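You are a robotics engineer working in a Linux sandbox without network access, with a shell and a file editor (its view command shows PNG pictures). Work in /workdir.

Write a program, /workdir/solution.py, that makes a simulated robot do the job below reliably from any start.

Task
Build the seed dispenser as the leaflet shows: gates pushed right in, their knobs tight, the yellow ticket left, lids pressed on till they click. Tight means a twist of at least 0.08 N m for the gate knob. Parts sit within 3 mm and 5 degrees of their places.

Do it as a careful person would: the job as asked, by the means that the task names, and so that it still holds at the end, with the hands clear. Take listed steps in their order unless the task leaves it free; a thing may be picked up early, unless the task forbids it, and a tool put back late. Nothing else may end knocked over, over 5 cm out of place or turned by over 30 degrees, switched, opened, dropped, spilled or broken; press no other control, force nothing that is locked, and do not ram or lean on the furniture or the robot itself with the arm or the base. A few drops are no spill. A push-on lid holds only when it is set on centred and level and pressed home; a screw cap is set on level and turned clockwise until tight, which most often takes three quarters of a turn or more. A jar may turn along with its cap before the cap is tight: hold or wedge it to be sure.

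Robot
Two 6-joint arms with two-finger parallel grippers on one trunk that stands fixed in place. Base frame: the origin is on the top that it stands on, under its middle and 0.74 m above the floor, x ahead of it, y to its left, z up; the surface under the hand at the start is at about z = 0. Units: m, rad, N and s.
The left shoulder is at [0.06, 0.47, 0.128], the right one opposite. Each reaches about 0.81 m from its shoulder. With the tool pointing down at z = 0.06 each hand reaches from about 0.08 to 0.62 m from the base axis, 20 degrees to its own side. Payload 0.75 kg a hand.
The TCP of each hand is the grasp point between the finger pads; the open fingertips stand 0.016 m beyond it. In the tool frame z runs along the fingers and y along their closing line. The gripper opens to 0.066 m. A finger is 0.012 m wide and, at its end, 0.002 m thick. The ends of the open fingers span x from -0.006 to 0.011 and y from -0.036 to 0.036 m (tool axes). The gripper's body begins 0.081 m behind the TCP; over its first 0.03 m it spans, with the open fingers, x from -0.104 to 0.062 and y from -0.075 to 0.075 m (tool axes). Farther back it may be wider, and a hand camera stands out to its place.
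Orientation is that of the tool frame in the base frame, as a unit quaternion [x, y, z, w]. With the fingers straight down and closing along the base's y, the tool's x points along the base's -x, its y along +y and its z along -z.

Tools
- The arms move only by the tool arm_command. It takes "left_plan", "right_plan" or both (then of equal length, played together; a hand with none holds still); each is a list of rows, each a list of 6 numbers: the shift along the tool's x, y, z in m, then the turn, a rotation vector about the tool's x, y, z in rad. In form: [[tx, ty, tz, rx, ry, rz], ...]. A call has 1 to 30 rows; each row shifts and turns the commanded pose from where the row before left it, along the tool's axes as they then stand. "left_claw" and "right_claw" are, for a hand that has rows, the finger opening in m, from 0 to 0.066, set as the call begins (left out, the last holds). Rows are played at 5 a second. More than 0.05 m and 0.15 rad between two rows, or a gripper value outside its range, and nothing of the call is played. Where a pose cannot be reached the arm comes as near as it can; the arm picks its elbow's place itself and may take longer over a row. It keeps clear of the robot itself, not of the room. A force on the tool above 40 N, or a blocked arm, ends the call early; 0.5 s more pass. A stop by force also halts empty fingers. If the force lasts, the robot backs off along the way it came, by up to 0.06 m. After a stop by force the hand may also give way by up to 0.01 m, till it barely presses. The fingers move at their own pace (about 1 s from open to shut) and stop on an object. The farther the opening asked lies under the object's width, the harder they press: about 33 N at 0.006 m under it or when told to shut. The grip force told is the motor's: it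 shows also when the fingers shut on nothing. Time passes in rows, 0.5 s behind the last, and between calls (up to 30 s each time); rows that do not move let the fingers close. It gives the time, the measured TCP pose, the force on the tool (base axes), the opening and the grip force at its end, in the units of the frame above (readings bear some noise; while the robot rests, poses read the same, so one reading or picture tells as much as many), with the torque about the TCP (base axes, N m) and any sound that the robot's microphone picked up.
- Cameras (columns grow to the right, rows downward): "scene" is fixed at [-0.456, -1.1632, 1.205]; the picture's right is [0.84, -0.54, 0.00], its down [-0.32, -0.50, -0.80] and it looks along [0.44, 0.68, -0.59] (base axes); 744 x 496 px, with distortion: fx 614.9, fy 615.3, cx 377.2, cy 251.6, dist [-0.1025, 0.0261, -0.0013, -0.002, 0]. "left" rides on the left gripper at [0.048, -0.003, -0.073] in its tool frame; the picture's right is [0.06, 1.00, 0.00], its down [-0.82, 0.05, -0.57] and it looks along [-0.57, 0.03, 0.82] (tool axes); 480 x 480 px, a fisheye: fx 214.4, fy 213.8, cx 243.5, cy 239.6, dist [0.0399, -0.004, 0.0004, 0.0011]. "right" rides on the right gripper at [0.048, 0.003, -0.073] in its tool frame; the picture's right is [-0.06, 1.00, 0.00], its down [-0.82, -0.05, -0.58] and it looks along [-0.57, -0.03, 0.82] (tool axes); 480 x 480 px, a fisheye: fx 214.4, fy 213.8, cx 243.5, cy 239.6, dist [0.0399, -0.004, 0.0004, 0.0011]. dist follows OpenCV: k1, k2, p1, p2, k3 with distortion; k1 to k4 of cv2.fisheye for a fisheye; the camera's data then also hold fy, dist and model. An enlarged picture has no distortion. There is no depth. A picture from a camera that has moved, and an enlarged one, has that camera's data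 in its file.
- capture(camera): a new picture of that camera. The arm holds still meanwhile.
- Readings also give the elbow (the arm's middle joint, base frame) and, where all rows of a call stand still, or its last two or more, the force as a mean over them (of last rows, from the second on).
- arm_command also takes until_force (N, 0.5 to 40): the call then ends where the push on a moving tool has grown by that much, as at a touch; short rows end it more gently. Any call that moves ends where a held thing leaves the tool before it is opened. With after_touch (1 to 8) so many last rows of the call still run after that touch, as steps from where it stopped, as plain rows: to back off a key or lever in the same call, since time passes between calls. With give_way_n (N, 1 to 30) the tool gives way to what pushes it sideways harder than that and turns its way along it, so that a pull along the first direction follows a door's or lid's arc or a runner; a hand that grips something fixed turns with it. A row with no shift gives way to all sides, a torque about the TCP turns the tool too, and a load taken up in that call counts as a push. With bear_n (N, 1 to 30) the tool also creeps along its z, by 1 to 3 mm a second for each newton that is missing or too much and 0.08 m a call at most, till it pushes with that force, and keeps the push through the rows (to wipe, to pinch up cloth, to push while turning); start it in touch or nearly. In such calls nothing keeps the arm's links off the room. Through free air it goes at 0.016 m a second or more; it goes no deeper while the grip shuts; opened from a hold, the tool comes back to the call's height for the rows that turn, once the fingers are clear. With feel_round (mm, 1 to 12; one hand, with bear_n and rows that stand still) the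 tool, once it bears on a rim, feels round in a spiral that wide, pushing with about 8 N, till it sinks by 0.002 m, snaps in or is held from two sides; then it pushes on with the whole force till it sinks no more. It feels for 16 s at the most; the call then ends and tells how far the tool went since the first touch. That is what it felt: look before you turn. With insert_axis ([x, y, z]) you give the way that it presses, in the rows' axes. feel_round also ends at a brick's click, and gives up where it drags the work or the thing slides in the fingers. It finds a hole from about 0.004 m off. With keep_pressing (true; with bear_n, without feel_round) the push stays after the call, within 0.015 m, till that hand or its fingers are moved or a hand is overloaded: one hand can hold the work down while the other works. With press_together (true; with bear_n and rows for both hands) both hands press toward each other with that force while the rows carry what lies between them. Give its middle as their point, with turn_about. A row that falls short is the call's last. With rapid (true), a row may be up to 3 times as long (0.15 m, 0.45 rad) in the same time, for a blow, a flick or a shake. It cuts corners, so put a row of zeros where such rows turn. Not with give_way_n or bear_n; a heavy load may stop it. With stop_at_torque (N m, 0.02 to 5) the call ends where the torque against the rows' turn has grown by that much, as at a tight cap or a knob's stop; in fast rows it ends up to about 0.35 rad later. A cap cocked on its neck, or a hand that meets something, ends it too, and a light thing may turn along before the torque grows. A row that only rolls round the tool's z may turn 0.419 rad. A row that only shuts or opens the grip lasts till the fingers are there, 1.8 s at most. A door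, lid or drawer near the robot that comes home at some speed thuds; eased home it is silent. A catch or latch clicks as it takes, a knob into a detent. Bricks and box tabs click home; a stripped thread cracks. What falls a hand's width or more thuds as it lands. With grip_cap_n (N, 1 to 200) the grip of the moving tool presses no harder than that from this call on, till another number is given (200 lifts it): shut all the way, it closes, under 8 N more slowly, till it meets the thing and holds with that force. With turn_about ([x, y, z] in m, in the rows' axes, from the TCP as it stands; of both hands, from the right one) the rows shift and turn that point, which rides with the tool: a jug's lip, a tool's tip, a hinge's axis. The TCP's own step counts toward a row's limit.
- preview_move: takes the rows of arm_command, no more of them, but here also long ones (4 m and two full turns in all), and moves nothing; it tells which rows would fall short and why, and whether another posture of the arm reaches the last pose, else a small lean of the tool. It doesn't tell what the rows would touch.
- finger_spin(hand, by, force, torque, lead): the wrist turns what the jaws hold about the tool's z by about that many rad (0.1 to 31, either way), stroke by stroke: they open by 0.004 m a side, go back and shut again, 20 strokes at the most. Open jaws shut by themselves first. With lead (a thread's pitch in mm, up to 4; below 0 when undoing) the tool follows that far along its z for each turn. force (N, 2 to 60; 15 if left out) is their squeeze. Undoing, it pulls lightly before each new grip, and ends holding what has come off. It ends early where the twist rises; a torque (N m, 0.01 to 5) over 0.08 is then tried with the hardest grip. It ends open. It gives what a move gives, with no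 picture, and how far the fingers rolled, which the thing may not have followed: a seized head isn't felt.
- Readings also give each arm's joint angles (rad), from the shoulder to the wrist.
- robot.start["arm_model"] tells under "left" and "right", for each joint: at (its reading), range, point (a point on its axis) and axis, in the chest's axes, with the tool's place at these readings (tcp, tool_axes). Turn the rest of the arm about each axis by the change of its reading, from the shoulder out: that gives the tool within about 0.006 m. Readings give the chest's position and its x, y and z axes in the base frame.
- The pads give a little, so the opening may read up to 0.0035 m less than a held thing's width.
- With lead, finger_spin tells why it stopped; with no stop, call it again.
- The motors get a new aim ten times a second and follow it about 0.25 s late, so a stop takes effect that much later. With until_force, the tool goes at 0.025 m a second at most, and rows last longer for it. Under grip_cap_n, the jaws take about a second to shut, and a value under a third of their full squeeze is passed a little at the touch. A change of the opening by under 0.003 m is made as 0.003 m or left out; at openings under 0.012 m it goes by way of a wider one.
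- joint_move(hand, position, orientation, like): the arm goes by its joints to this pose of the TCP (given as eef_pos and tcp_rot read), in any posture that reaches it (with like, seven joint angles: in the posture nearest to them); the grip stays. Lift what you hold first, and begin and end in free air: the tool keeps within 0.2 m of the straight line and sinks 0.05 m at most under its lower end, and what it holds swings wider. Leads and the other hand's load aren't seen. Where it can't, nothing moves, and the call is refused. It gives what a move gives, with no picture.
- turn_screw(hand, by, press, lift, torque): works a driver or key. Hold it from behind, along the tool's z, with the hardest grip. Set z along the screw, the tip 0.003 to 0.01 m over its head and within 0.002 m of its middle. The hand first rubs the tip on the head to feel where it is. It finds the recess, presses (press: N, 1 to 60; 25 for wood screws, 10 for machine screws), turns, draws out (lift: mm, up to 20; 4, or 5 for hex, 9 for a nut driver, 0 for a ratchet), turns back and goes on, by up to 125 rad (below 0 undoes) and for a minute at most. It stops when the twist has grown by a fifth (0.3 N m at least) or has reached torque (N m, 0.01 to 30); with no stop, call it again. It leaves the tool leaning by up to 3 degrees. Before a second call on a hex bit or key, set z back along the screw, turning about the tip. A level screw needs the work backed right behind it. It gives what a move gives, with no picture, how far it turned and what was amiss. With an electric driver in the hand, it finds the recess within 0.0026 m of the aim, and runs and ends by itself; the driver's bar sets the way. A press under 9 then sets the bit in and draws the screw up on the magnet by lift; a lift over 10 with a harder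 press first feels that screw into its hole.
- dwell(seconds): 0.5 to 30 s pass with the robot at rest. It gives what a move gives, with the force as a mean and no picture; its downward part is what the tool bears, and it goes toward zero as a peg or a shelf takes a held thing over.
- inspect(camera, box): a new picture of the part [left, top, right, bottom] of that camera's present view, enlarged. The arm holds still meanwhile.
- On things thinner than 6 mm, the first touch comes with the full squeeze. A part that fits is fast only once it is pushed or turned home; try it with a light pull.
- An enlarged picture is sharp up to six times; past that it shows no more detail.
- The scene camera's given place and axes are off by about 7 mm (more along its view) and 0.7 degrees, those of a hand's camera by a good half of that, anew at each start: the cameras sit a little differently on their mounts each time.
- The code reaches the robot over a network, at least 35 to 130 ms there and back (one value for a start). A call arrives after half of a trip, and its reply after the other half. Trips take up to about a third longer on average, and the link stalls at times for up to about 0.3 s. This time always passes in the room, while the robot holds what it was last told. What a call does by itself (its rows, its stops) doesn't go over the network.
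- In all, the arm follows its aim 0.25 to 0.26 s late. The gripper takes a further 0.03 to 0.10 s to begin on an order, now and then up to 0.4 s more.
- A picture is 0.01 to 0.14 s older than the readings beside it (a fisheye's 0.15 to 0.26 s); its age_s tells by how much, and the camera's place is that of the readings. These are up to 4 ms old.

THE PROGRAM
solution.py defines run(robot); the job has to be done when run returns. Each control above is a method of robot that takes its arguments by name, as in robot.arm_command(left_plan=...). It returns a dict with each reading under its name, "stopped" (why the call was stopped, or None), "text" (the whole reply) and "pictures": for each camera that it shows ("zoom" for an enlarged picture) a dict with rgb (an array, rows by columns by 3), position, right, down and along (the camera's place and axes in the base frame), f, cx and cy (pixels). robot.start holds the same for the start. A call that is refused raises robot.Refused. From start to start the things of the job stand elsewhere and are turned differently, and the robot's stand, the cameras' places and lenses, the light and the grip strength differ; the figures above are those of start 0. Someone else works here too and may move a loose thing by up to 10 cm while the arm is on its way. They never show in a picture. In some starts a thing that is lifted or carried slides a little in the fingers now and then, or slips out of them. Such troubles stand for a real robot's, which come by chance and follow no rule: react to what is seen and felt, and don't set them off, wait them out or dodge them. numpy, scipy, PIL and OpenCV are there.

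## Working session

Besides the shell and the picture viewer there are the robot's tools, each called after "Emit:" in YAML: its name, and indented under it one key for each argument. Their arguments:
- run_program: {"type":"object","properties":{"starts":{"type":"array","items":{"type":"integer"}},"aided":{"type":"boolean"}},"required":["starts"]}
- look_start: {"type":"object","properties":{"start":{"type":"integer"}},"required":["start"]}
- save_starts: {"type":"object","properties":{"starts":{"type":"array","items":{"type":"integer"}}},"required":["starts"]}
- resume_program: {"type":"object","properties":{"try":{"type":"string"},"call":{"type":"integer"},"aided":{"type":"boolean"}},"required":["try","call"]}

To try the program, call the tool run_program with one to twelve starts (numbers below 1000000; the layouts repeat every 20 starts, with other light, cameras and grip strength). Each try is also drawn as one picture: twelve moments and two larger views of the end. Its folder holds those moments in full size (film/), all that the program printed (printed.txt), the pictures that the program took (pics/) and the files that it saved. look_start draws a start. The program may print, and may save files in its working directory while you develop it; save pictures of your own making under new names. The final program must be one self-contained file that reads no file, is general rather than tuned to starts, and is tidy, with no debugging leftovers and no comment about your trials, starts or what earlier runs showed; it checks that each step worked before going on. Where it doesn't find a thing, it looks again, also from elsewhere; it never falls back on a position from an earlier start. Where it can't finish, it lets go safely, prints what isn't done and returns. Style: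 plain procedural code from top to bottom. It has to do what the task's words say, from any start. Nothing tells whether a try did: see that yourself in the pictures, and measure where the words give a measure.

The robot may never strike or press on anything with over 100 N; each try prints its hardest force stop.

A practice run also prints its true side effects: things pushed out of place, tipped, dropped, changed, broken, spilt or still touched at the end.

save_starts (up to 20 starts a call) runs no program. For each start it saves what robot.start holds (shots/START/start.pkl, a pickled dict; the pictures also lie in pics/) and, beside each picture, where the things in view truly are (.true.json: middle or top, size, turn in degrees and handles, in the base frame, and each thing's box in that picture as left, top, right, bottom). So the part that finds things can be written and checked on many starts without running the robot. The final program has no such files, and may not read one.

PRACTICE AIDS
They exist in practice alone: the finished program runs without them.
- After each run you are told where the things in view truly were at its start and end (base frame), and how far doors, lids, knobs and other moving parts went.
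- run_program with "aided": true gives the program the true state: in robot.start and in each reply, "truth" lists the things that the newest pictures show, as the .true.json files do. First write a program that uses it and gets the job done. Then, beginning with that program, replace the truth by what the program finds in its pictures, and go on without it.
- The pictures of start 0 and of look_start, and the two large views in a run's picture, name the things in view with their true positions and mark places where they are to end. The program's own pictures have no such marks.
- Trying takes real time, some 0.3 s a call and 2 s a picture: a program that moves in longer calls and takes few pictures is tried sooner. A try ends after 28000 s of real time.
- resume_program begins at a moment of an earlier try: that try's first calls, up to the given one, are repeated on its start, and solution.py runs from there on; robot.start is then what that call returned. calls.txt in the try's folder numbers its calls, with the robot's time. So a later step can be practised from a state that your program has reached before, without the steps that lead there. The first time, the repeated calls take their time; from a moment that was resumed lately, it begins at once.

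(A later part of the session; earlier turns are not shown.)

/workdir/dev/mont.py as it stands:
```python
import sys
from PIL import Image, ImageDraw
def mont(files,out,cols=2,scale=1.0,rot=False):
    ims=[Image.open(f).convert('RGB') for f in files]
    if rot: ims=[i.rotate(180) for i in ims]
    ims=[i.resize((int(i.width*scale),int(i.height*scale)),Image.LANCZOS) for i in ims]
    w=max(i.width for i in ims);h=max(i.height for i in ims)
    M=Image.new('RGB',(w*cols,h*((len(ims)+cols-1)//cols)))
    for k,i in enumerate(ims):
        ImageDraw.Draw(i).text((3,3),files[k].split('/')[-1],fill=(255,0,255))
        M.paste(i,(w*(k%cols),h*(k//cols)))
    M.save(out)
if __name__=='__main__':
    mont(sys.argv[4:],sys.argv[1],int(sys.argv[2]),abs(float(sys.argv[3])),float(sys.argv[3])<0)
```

View /tmp/a.png

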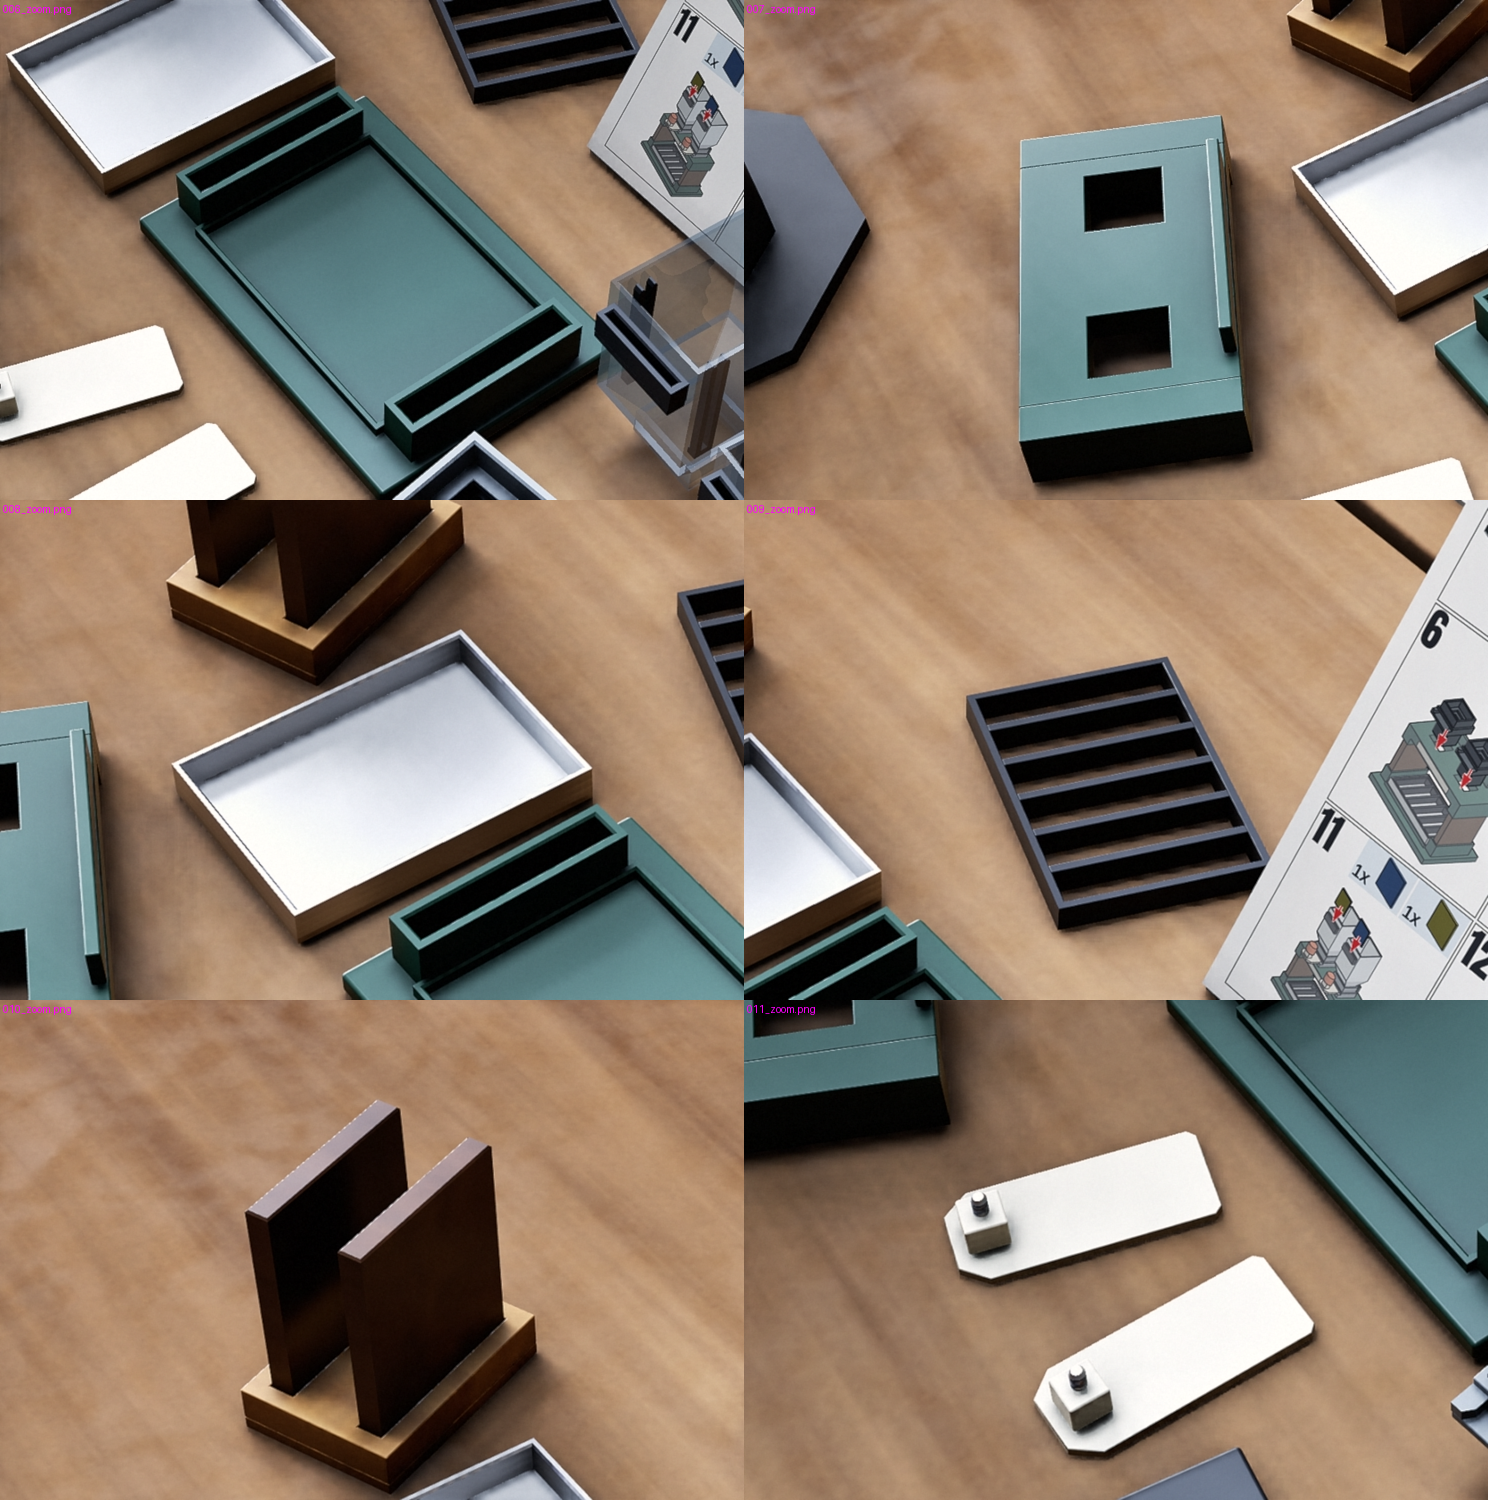

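View /tmp/b.png

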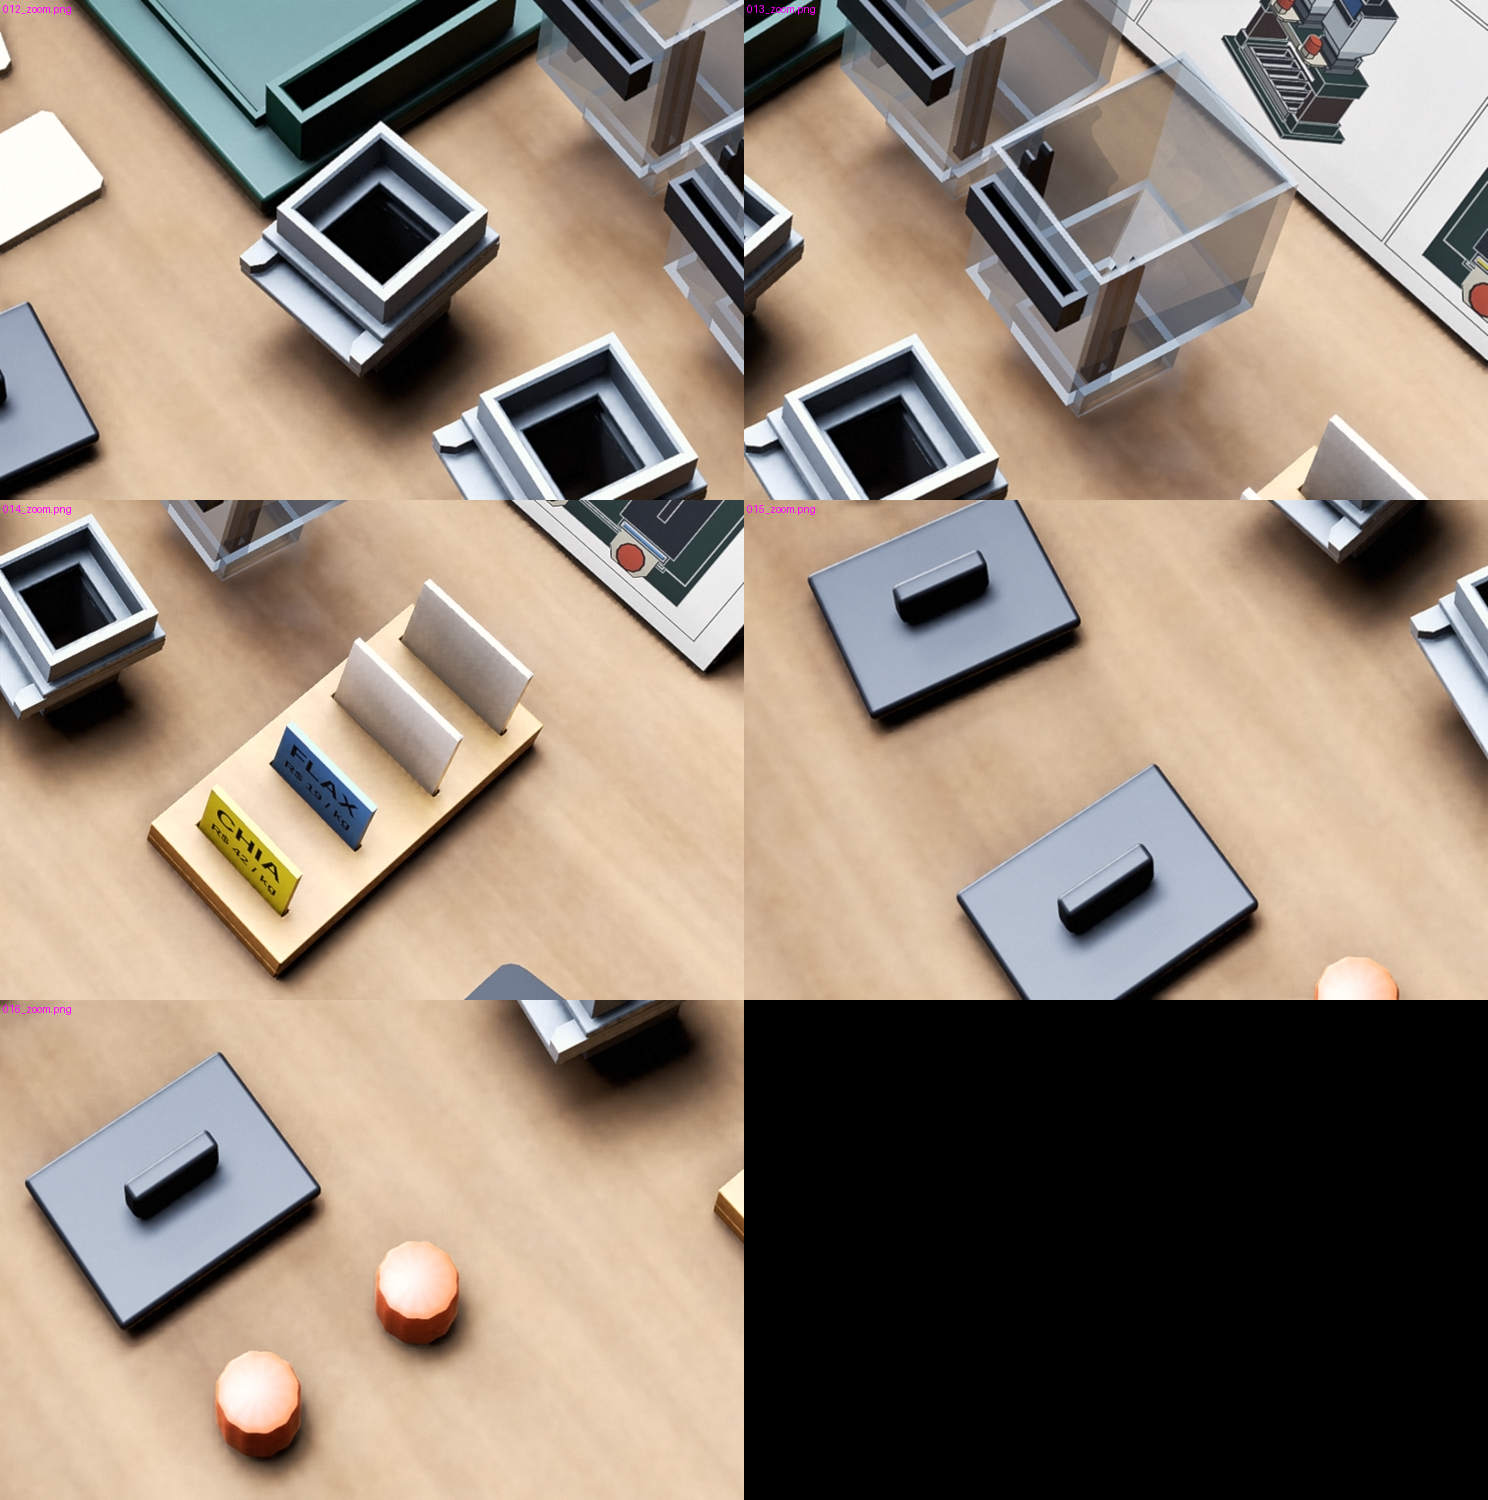

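```bash
cd /workdir/runs/005_start1/pics; python3 ../../../dev/mont.py /tmp/a.png 4 -0.85 0{18,21,23,25,28,30,32,35,42,44,46,49}_zoom.png;  python3 ../../../dev/mont.py /tmp/b.png 4 -0.85 0{53,56,62,64,66,69,71,73,80,83,89,92}_zoom.png
```

```text
(no output)
```

View /tmp/a.png

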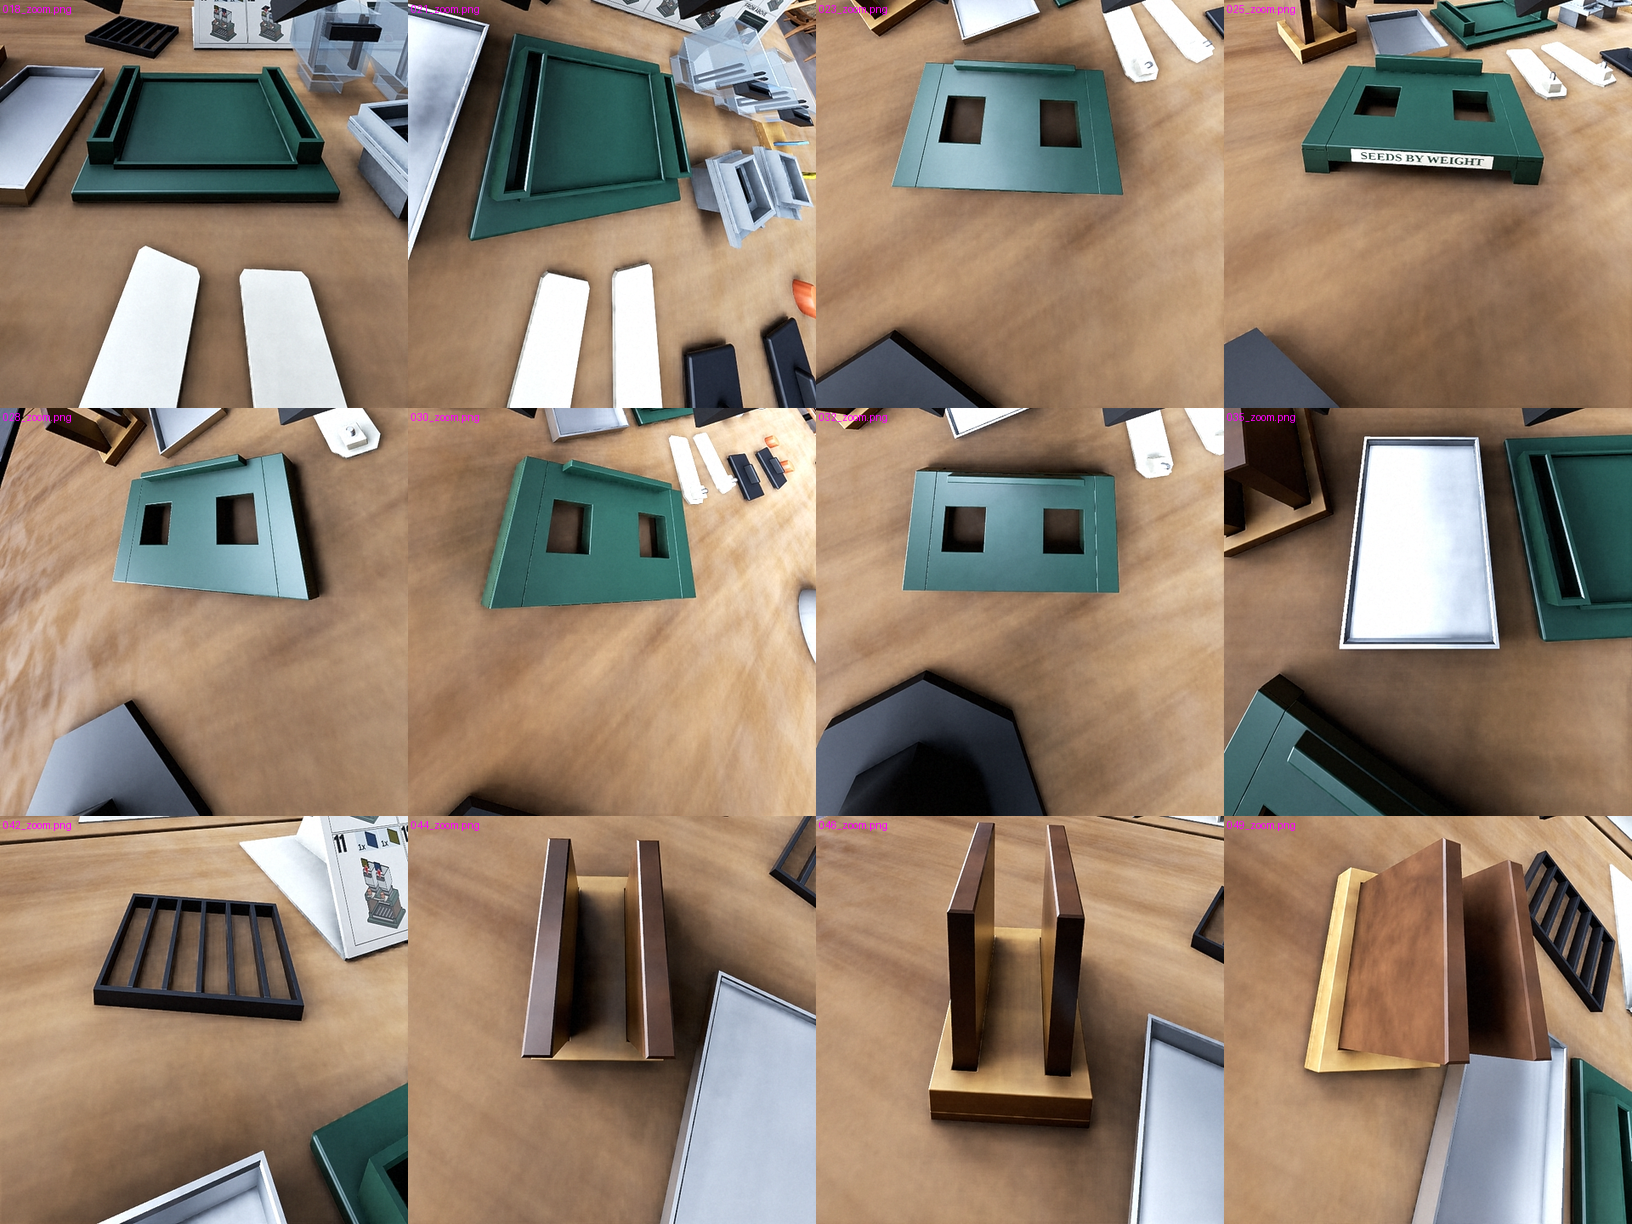

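View /tmp/b.png

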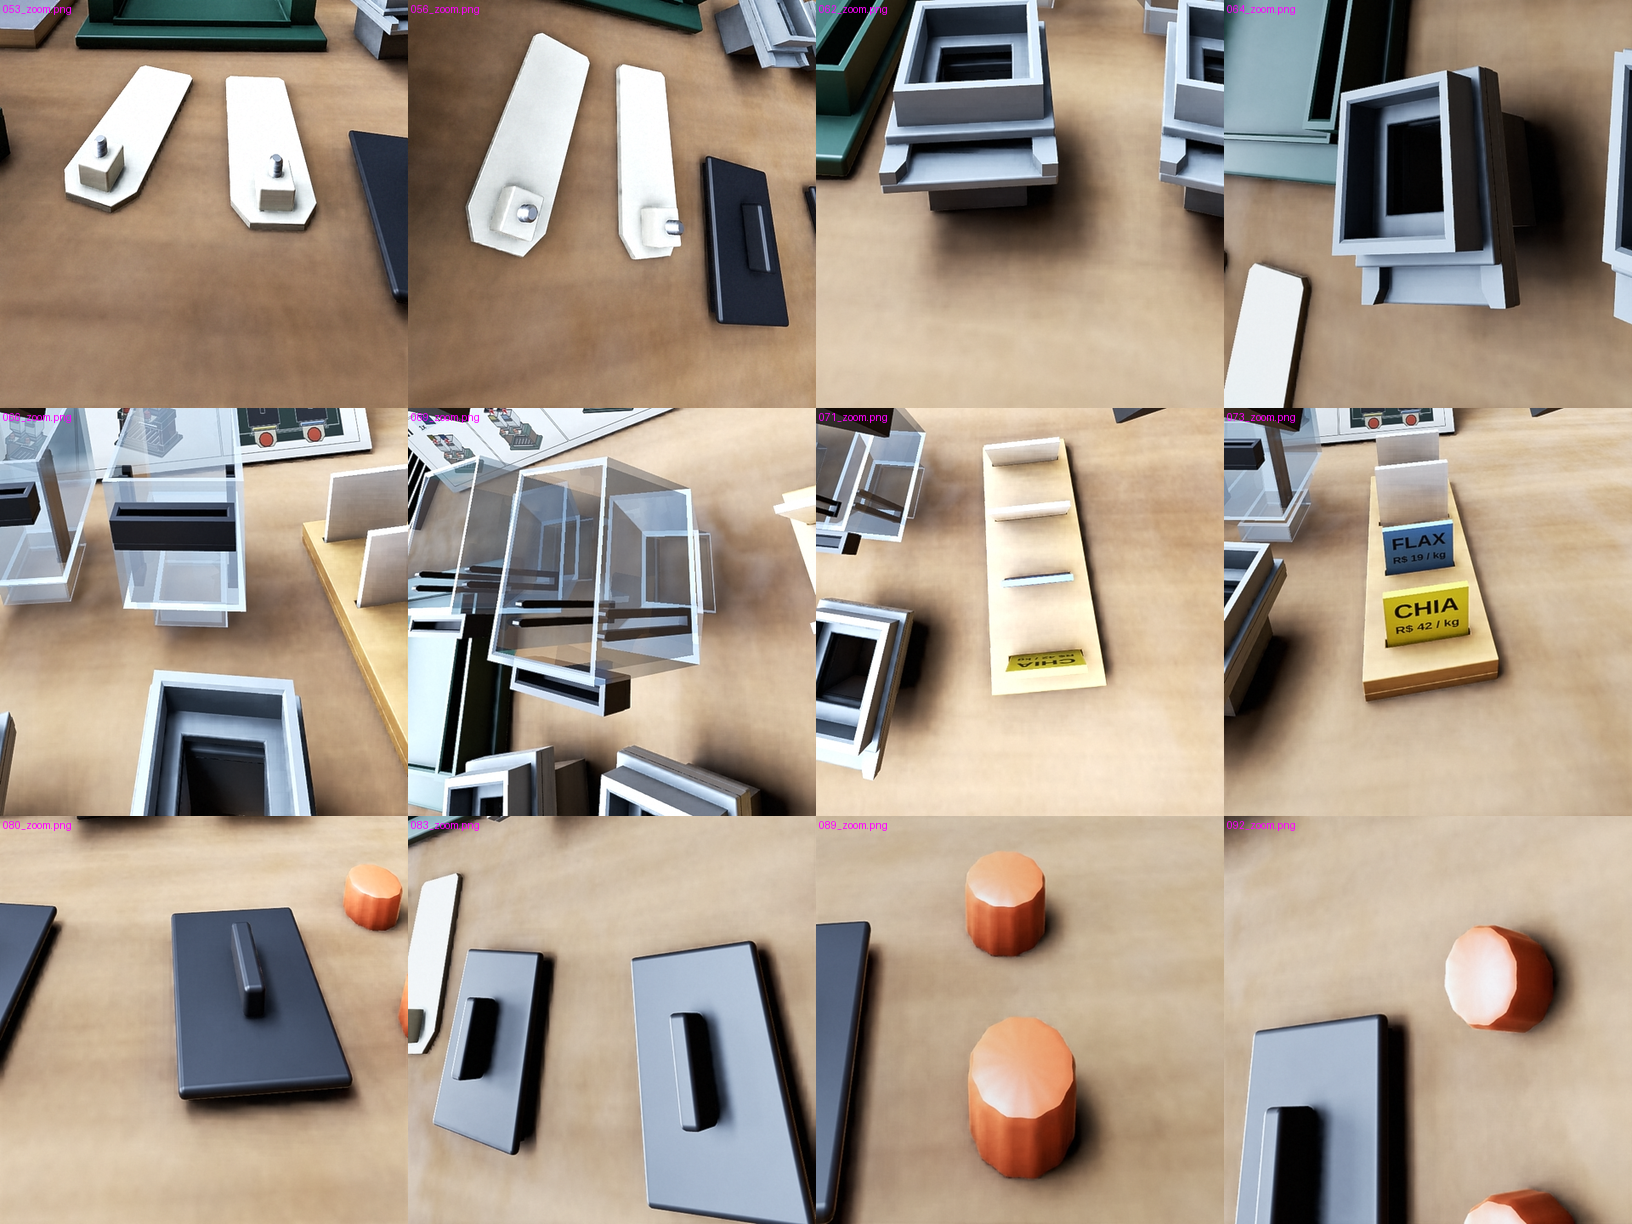

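```bash
cd /workdir
cat > dev/geom.py <<'E'
import numpy as np
import cv2
from scipy.spatial import ConvexHull
from scipy.spatial.transform import Rotation

MM = 0.001
DEG = np.pi / 180


# ---------------------------------------------------------------- poses

def pose(x=0.0, y=0.0, z=0.0, yaw=0.0, pitch=0.0, roll=0.0):
    """A 4x4 pose from a place in m and angles in degrees."""
    T = np.eye(4)
    T[:3, :3] = Rotation.from_euler("ZYX", [yaw, pitch, roll], degrees=True).as_matrix()
    T[:3, 3] = x, y, z
    return T


def inv(T):
    U = np.eye(4)
    U[:3, :3] = T[:3, :3].T
    U[:3, 3] = -T[:3, :3].T @ T[:3, 3]
    return U


def carry(T, points):
    return np.asarray(points) @ T[:3, :3].T + T[:3, 3]


def twist(d):
    """The pose made of the shift d[:3] and the rotation vector d[3:]."""
    T = np.eye(4)
    T[:3, :3] = Rotation.from_rotvec(d[3:]).as_matrix()
    T[:3, 3] = d[:3]
    return T


def untwist(T):
    return np.r_[T[:3, 3], Rotation.from_matrix(T[:3, :3]).as_rotvec()]


def skew(v):
    return np.array([[0, -v[2], v[1]], [v[2], 0, -v[0]], [-v[1], v[0], 0]])


def adjoint(T):
    """Takes a small motion in the frame T to the same motion in T's parent frame."""
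    A = np.zeros((6, 6))
    A[:3, :3] = A[3:, 3:] = T[:3, :3]
    A[:3, 3:] = skew(T[:3, 3]) @ T[:3, :3]
    return A


def spread(shift, turn):
    """A pose covariance from standard deviations in mm and degrees."""
    return np.diag(np.r_[np.ones(3) * shift * MM, np.ones(3) * turn * DEG] ** 2)


def yaw_of(T):
    return np.degrees(np.arctan2(T[1, 0], T[0, 0]))


# ---------------------------------------------------------------- solid models

def box(x0, x1, y0, y1, z0, z1):
    return [(x, y, z) for x in (x0, x1) for y in (y0, y1) for z in (z0, z1)]


def slab(x, y, dx, dy, z0, z1):
    return box(x - dx / 2, x + dx / 2, y - dy / 2, y + dy / 2, z0, z1)


def prism(outline, z0, z1):
    return [(x, y, z) for x, y in outline for z in (z0, z1)]


def frame(x, y, dx, dy, hx, hy, z0, z1):
    """Four walls, dx by dy outside, round a hole of hx by hy."""
    return [box(x + s * hx / 2, x + s * dx / 2, y - dy / 2, y + dy / 2, z0, z1) for s in (-1, 1)] + \
           [box(x - dx / 2, x + dx / 2, y + s * hy / 2, y + s * dy / 2, z0, z1) for s in (-1, 1)]


def faces_of(corners):
    planes = []
    for plane in ConvexHull(corners).equations:
        if not any(np.allclose(plane, other, atol=1e-6) for other in planes):
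            planes.append(plane)
    return np.array(planes)


def stack_planes(solids):
    planes = [faces_of(corners) for corners in solids]
    most = max(len(p) for p in planes)
    return np.array([np.vstack([p] + [p[:1]] * (most - len(p))) for p in planes])


def build_model(solids, clear=(), spacing=2.0):
    """Points along the creases of a union of convex solids, given by their corners in mm."""
    every = [np.array(s, float) * MM for s in list(solids) + list(clear)]
    planes = stack_planes(every)
    points, tangents, source = [], [], []
    for k, corners in enumerate(every):
        faces = faces_of(corners)
        on = np.abs(corners @ faces[:, :3].T + faces[:, 3]) < 1e-7
        for i in range(len(corners)):
            for j in range(i):
                if (on[i] & on[j]).sum() < 2:
                    continue
                way = corners[j] - corners[i]
                length = np.linalg.norm(way)
                count = int(round(length / (spacing * MM)))
                for t in (np.arange(count) + 0.5) / max(count, 1):
                    points.append(corners[i] + t * way)
                    tangents.append(way / length)
                    source.append((k, i, j, t))
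    points, tangents = np.array(points), np.array(tangents)
    u = np.cross(tangents, np.eye(3)[np.abs(tangents).argmin(1)])
    u /= np.linalg.norm(u, axis=1, keepdims=True)
    v = np.cross(tangents, u)
    filled = np.zeros(len(points), int)
    for a in (np.arange(24) + 0.5) * np.pi / 12:
        probe = points + 0.1 * MM * (np.cos(a) * u + np.sin(a) * v)
        filled += ((planes[:, :, :3] @ probe.T + planes[:, :, 3:]).max(1) < 0).any(0)
    keep = np.flatnonzero((filled != 12) & (filled < 24))
    cells = np.c_[np.round(points[keep] / (0.5 * MM)), np.round(np.abs(tangents[keep]))]
    keep = keep[np.sort(np.unique(cells, axis=0, return_index=True)[1])]
    return {"points": points[keep], "tangents": tangents[keep], "source": [source[i] for i in keep],
            "opaque": planes[:len(solids)], "planes": planes, "solids": every}


def hidden(points, eye, planes):
    """Which points a set of convex solids hides from the eye."""
    if not len(planes) or not len(points):
        return np.zeros(len(points), bool)
    a = (planes[:, :, :3] @ points.T + planes[:, :, 3:] + 0.05 * MM).astype(np.float32)
    b = (planes[:, :, :3] @ eye + planes[:, :, 3]).astype(np.float32)[:, :, None]
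    closing = a - b
    t = a / np.where(np.abs(closing) < 1e-9, -1e-9, closing)
    enter = np.where(closing > 1e-9, t, 0).max(1).clip(0)
    leave = np.where(closing > 1e-9, 1, t).min(1).clip(None, 1)
    return (enter < leave).any(0)
E
cat > dev/models0.py <<'E'
from geom import *
from types import SimpleNamespace as NS
def foot(p):
    return [slab(0,0,140,200,0,p.h)]+frame(p.sx,p.sy,p.so,p.sw,p.si,p.sj,p.h,36)+frame(p.sx,-p.sy,p.so,p.sw,p.si,p.sj,p.h,36)+frame(p.rx,0,p.ro,p.rw,p.ri,p.rj,p.h,p.rh),[]
def panel(p): return [slab(0,0,90,12,0,112)],[]
def pan(p): return frame(0,0,100,140,p.i,p.j,0,18)+[slab(0,0,100,140,0,p.f)],[]
def grid(p): return frame(0,0,93,133,p.i,p.j,0,13)+[slab(0,k*p.pitch,93,p.b,0,p.bh) for k in(-2,-1,0,1,2)],[]
def bracket(p):
    s=[box(-49,p.h0,-94,94,p.d0,p.d1),box(p.h1,49,-94,94,p.d0,p.d1),box(-49,49,-p.y0,p.y0,p.d0,p.d1)]
    for k in(-1,1): s+=[box(-49,49,k*p.y1,k*94,p.d0,p.d1),box(-49,49,k*p.e,k*94,0,p.d1)]
    return s+[box(p.l0,p.l1,-p.ly,p.ly,p.d1,48)],[]
def spout(p):
    s=frame(0,0,p.t,p.t,p.h,p.h,0,p.z1)+frame(0,0,p.c,p.cy,p.ci,p.cj,p.z4,64)+frame(0,0,56,56,p.h,p.h,p.z3,p.z4)
    s+=frame(0,0,56,56,p.h,p.h,p.z1,p.z2)+[box(-38,-28,-28,28,p.z1,p.z2),box(p.stop,28,-28,28,p.z2,p.z3)]
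    for k in(-1,1): s+=[prism([(-38,k*28),(-38,k*p.m),(p.mx,k*p.g),(28,k*p.g),(28,k*28)],p.z2,p.z3)]
    return s,[]
def gate(p):
    o=[(-49,-p.a),(-49,p.a),(p.ax,20),(p.bx,20),(49,p.b),(49,-p.b),(p.bx,-20),(p.ax,-20)]
    return [prism(o,0,p.t),slab(p.px,0,p.pw,p.pv,p.t,p.ph),prism([(p.px+p.r*np.cos(a),p.r*np.sin(a)) for a in np.arange(6)*np.pi/3],p.ph,27)],[]
def hopper(p):
    s=frame((p.k0+p.x0)/2,0,p.x0-p.k0,p.kw,p.ki,p.kj,p.kz0,p.kz1)+[box(p.k0,p.x0,-p.kw/2,p.kw/2,p.kz0,p.kz0+2)]
    for k in(-1,1):
        s+=[box(p.c0,p.c1,k*p.cy,k*p.j/2,p.cz0,p.cz1),box(p.c2,p.c3,k*p.cy,k*p.j/2,p.cz0,p.cz1)]
    c=frame((p.x0+p.x1)/2,0,p.x1-p.x0,58,p.i,p.j,p.zb,115)+frame(p.nx,0,p.n,p.ny,p.ni,p.nj,0,p.zn)
    return s,c
def pane(p): return [slab(0,0,p.t,51,0,62)],[]
def ticket(p): return [slab(0,0,p.t,43,0,45)],[]
def lid(p): return [slab(0,0,p.a,p.b,p.z0,p.z1),slab(0,0,p.pa,p.pb,0,p.z0),slab(0,0,p.ha,p.hb,p.z1,p.z2)],[]
def prack(p): return frame(0,0,p.a,p.b,91,61,0,p.h)+[slab(0,0,p.a,35,0,p.h)],[]
def rack(p): return [slab(0,0,p.a,p.b,0,p.h)],[]
PAR=dict(foot=dict(h=12,sx=0,sy=84,so=100,sw=22,si=92,sj=14,rx=0,ro=109,rw=149,ri=103,rj=143,rh=17),panel={},pan=dict(i=95,j=135,f=2),grid=dict(i=85,j=125,pitch=21,b=4,bh=13),
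 bracket=dict(h0=-18,h1=20,y0=21,y1=59,d0=14,d1=32,e=74,l0=40,l1=45,ly=60),
 spout=dict(t=36,h=30,z1=34,z2=38,z3=44,z4=49,c=50,cy=50,ci=43,cj=43,stop=25,m=24,mx=-32,g=21),
 gate=dict(a=10,ax=-39,bx=45,b=17,t=4,px=-35,pw=16,pv=16,ph=17,r=3),
 hopper=dict(k0=-46,x0=-37,x1=39,kw=51,ki=4.5,kj=45,kz0=90,kz1=108,c0=-30,c1=-28,c2=-23,c3=-21,cy=24,cz0=40,cz1=104,i=72,j=54,zb=35,nx=0,n=41,ny=41,ni=37,nj=37,zn=15),
 pane=dict(t=3),ticket=dict(t=3),lid=dict(a=78,b=58,z0=6,z1=10,pa=70,pb=52,ha=34,hb=8,z2=24),prack=dict(a=110,b=80,h=20),rack=dict(a=150,b=65,h=16))
import os,json
if os.path.exists('/workdir/dev/par.json'):
    for k,v in json.load(open('/workdir/dev/par.json')).items(): PAR[k].update(v)
def solids(n,par=None): return globals()[n](NS(**(par or PAR[n])))
def model(n,par=None,spacing=2.0):
    s,c=solids(n,par); return build_model(s,c,spacing)
E
cat > dev/tools.py <<'E'
import json,glob,sys
from PIL import Image
from geom import *
np.set_printoptions(precision=3,suppress=True,linewidth=200)
def load(f):
    p=json.load(open(f[:-4]+'.json'));p['rgb']=np.array(Image.open(f).convert('RGB'));p['file']=f
    R=np.c_[p['right'],p['down'],p['along']];u,_,v=np.linalg.svd(R);C=np.eye(4);C[:3,:3]=u@v;C[:3,3]=p['position'];p['C']=C
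    return p
def proj(p,X): return X[...,:2]/X[...,2:]*p['f']+[p['cx'],p['cy']]
def overlay(p,items,scale=2,crop=True,gamma=0.75,rot=None):
    im=(255*(p['rgb']/255.)**gamma).astype(np.uint8)
    im=cv2.resize(im,None,fx=scale,fy=scale,interpolation=cv2.INTER_CUBIC);allp=[]
    for m,T in items:
        v=~hidden(m['points'],inv(T)[:3,3],m['opaque']);uv=(proj(p,carry(T,m['points'][v]))+.5)*scale-.5;allp.append(uv)
        for x,y in np.round(uv).astype(int):
            if 0<=x<im.shape[1] and 0<=y<im.shape[0]: im[y,x]=(255,0,0); im[y,max(x-1,0)]=(255,0,0)
    if crop:
        a=np.vstack(allp);lo=np.maximum(a.min(0)-25,0).astype(int);hi=np.maximum(a.max(0)+25,lo+10).astype(int);im=im[lo[1]:hi[1],lo[0]:hi[0]]
    if rot or (rot is None and p['rgb'].shape[1]==480): im=im[::-1,::-1]
    return np.ascontiguousarray(im)
def sheet(ims,out,cols=3,size=520):
    M=np.zeros((size*((len(ims)+cols-1)//cols),size*cols,3),np.uint8)
    for k,i in enumerate(ims):
        if not i.size: continue
        s=size/max(i.shape[:2]);i=cv2.resize(i,(int(i.shape[1]*s),int(i.shape[0]*s)),interpolation=cv2.INTER_AREA if s<1 else cv2.INTER_LINEAR)
        M[size*(k//cols):,size*(k%cols):][:i.shape[0],:i.shape[1]]=i
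    Image.fromarray(M).save(out)
def back(p,uv,z):
    d=p['C'][:3,:3]@np.r_[(np.array(uv,float)-[p['cx'],p['cy']])/p['f'],1];return p['C'][:3,3]+d*(z-p['C'][2,3])/d[2]
E
cat > dev/edge.py <<'E'
from geom import *


# ---------------------------------------------------------------- fitting models to pictures

def project(view, points):
    return points[..., :2] / points[..., 2:] * view["f"] + [view["cx"], view["cy"]]


def prepare(picture):
    """Adds the picture's tones, stretched in the shadows, and the grain of their slopes."""
    view = dict(picture)
    view["tone"] = cv2.GaussianBlur(np.log(picture["rgb"].astype(np.float32) + 40), (0, 0), 0.7)
    slope = np.linalg.norm(view["tone"][:, 2:] - view["tone"][:, :-2], axis=2) / 2
    view["grain"] = max(0.003, float(np.median(slope)))
    return view


def sight(view, model, T, blockers=(), margin=3):
    """The model's visible crease points at the pose T (camera frame), with their picture normals and
    how far they move along these for a small motion of the model."""
    X = carry(T, model["points"])
    X[:, 2] = X[:, 2].clip(0.005)
    uv = project(view, X)
    size = view["rgb"].shape[1::-1]
    index = np.flatnonzero((X[:, 2] > 0.01) & (uv > margin).all(1) & (uv < np.subtract(size, margin + 1)).all(1))
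    index = index[~hidden(model["points"][index], inv(T)[:3, 3], model["opaque"])]
    for other, U in blockers:
        back = inv(U)
        index = index[~hidden(carry(back, X[index]), back[:3, 3], other["opaque"])]
    X, uv = X[index], uv[index]
    way = model["tangents"][index] @ T[:3, :3].T
    flat = way[:, :2] - X[:, :2] / X[:, 2:] * way[:, 2:]
    length = np.linalg.norm(flat, axis=1) + 1e-9
    normal = np.c_[-flat[:, 1], flat[:, 0]] / length[:, None]
    pull = np.c_[normal, -(normal * X[:, :2]).sum(1) / X[:, 2]] * (view["f"] / X[:, 2:]) @ T[:3, :3]
    return {"index": index, "uv": uv, "normal": normal, "weight": length.clip(0, 1),
            "J": np.c_[pull, np.cross(model["points"][index], pull)]}


def edges_along(view, uv, normal, reach):
    """For each point, the strength (0 to 1) and exact offset of the picture's edges along its normal."""
    steps = np.arange(-reach - 2, reach + 3, dtype=np.float32)
    side = np.c_[normal[:, 1], -normal[:, 0]]
    slopes = []
    for aside in (-3, -1.5, 0, 1.5, 3):
        at = (uv + aside * side)[:, None, :] + steps[None, :, None] * normal[:, None, :]
        line = cv2.remap(view["tone"], at.astype(np.float32), None, cv2.INTER_LINEAR, borderMode=cv2.BORDER_REPLICATE)
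        slopes.append((line[:, 2:] - line[:, :-2]) / 2)
    slope = np.linalg.norm(sum(slopes), axis=2) / 5
    uneven = np.linalg.norm(slopes[0] + slopes[1] - slopes[3] - slopes[4], axis=2) / 4
    before, here, after = slope[:, :-2], slope[:, 1:-1], slope[:, 2:]
    clean = (here - uneven[:, 1:-1] - 0.5 * view["grain"]).clip(0)
    strength = np.where((here > before) & (here >= after), clean ** 2 / (clean ** 2 + (3 * view["grain"]) ** 2), 0)
    strength *= 0.6 + 0.4 * here / (here + 0.1)
    offset = steps[2:-2] + (0.5 * (after - before) / np.maximum(2 * here - before - after, 1e-6)).clip(-0.5, 0.5)
    return strength, offset
E
cd dev; cat > t1.py <<'E'
from tools import *; from models0 import *
D='/workdir/runs/005_start1/pics/'
def tp(x,y,yaw,z=0,dx=0): return pose(x,y,z,yaw+90)@pose(dx)
W=dict(foot=tp(.421,.105,-88),bracket=tp(.247,.308,-114),pan=tp(.415,.282,0),grid=tp(.6,.226,-109),gate=tp(.268,.064,-90),spout=tp(.361,-.05,-80,0,.005),hopper=tp(.469,-.141,-96,0,.0035),rack=tp(.43,-.254,-86),prack=tp(.46,.412,-67))
if __name__=='__main__':
    p=load(D+'015_zoom.png');print([back(p,uv,.01) for uv in[(215,398),(411,267),(513,403),(66,79),(335,119),(131,214)]])
    p=load(D+'016_zoom.png');print([back(p,uv,.02) for uv in[(417,280),(258,390)]])
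    ims=[]
    for n,k in[('foot',6),('bracket',7),('gate',11),('spout',12),('hopper',13),('rack',14)]:
        p=load(D+'%03d_zoom.png'%k);ims.append(overlay(p,[(model(n,spacing=1),inv(p['C'])@W[n])],1.5))
    sheet(ims,'/tmp/a.png')
E
python3 t1.py
```

```text
[array([ 0.174, -0.103,  0.01 ]), array([ 0.247, -0.101,  0.01 ]), array([ 0.248, -0.156,  0.01 ]), array([0.19 , 0.018, 0.01 ]), array([ 0.255, -0.045,  0.01 ]), array([ 0.183, -0.036,  0.01 ])]
[array([ 0.254, -0.198,  0.02 ]), array([ 0.196, -0.198,  0.02 ])]
```

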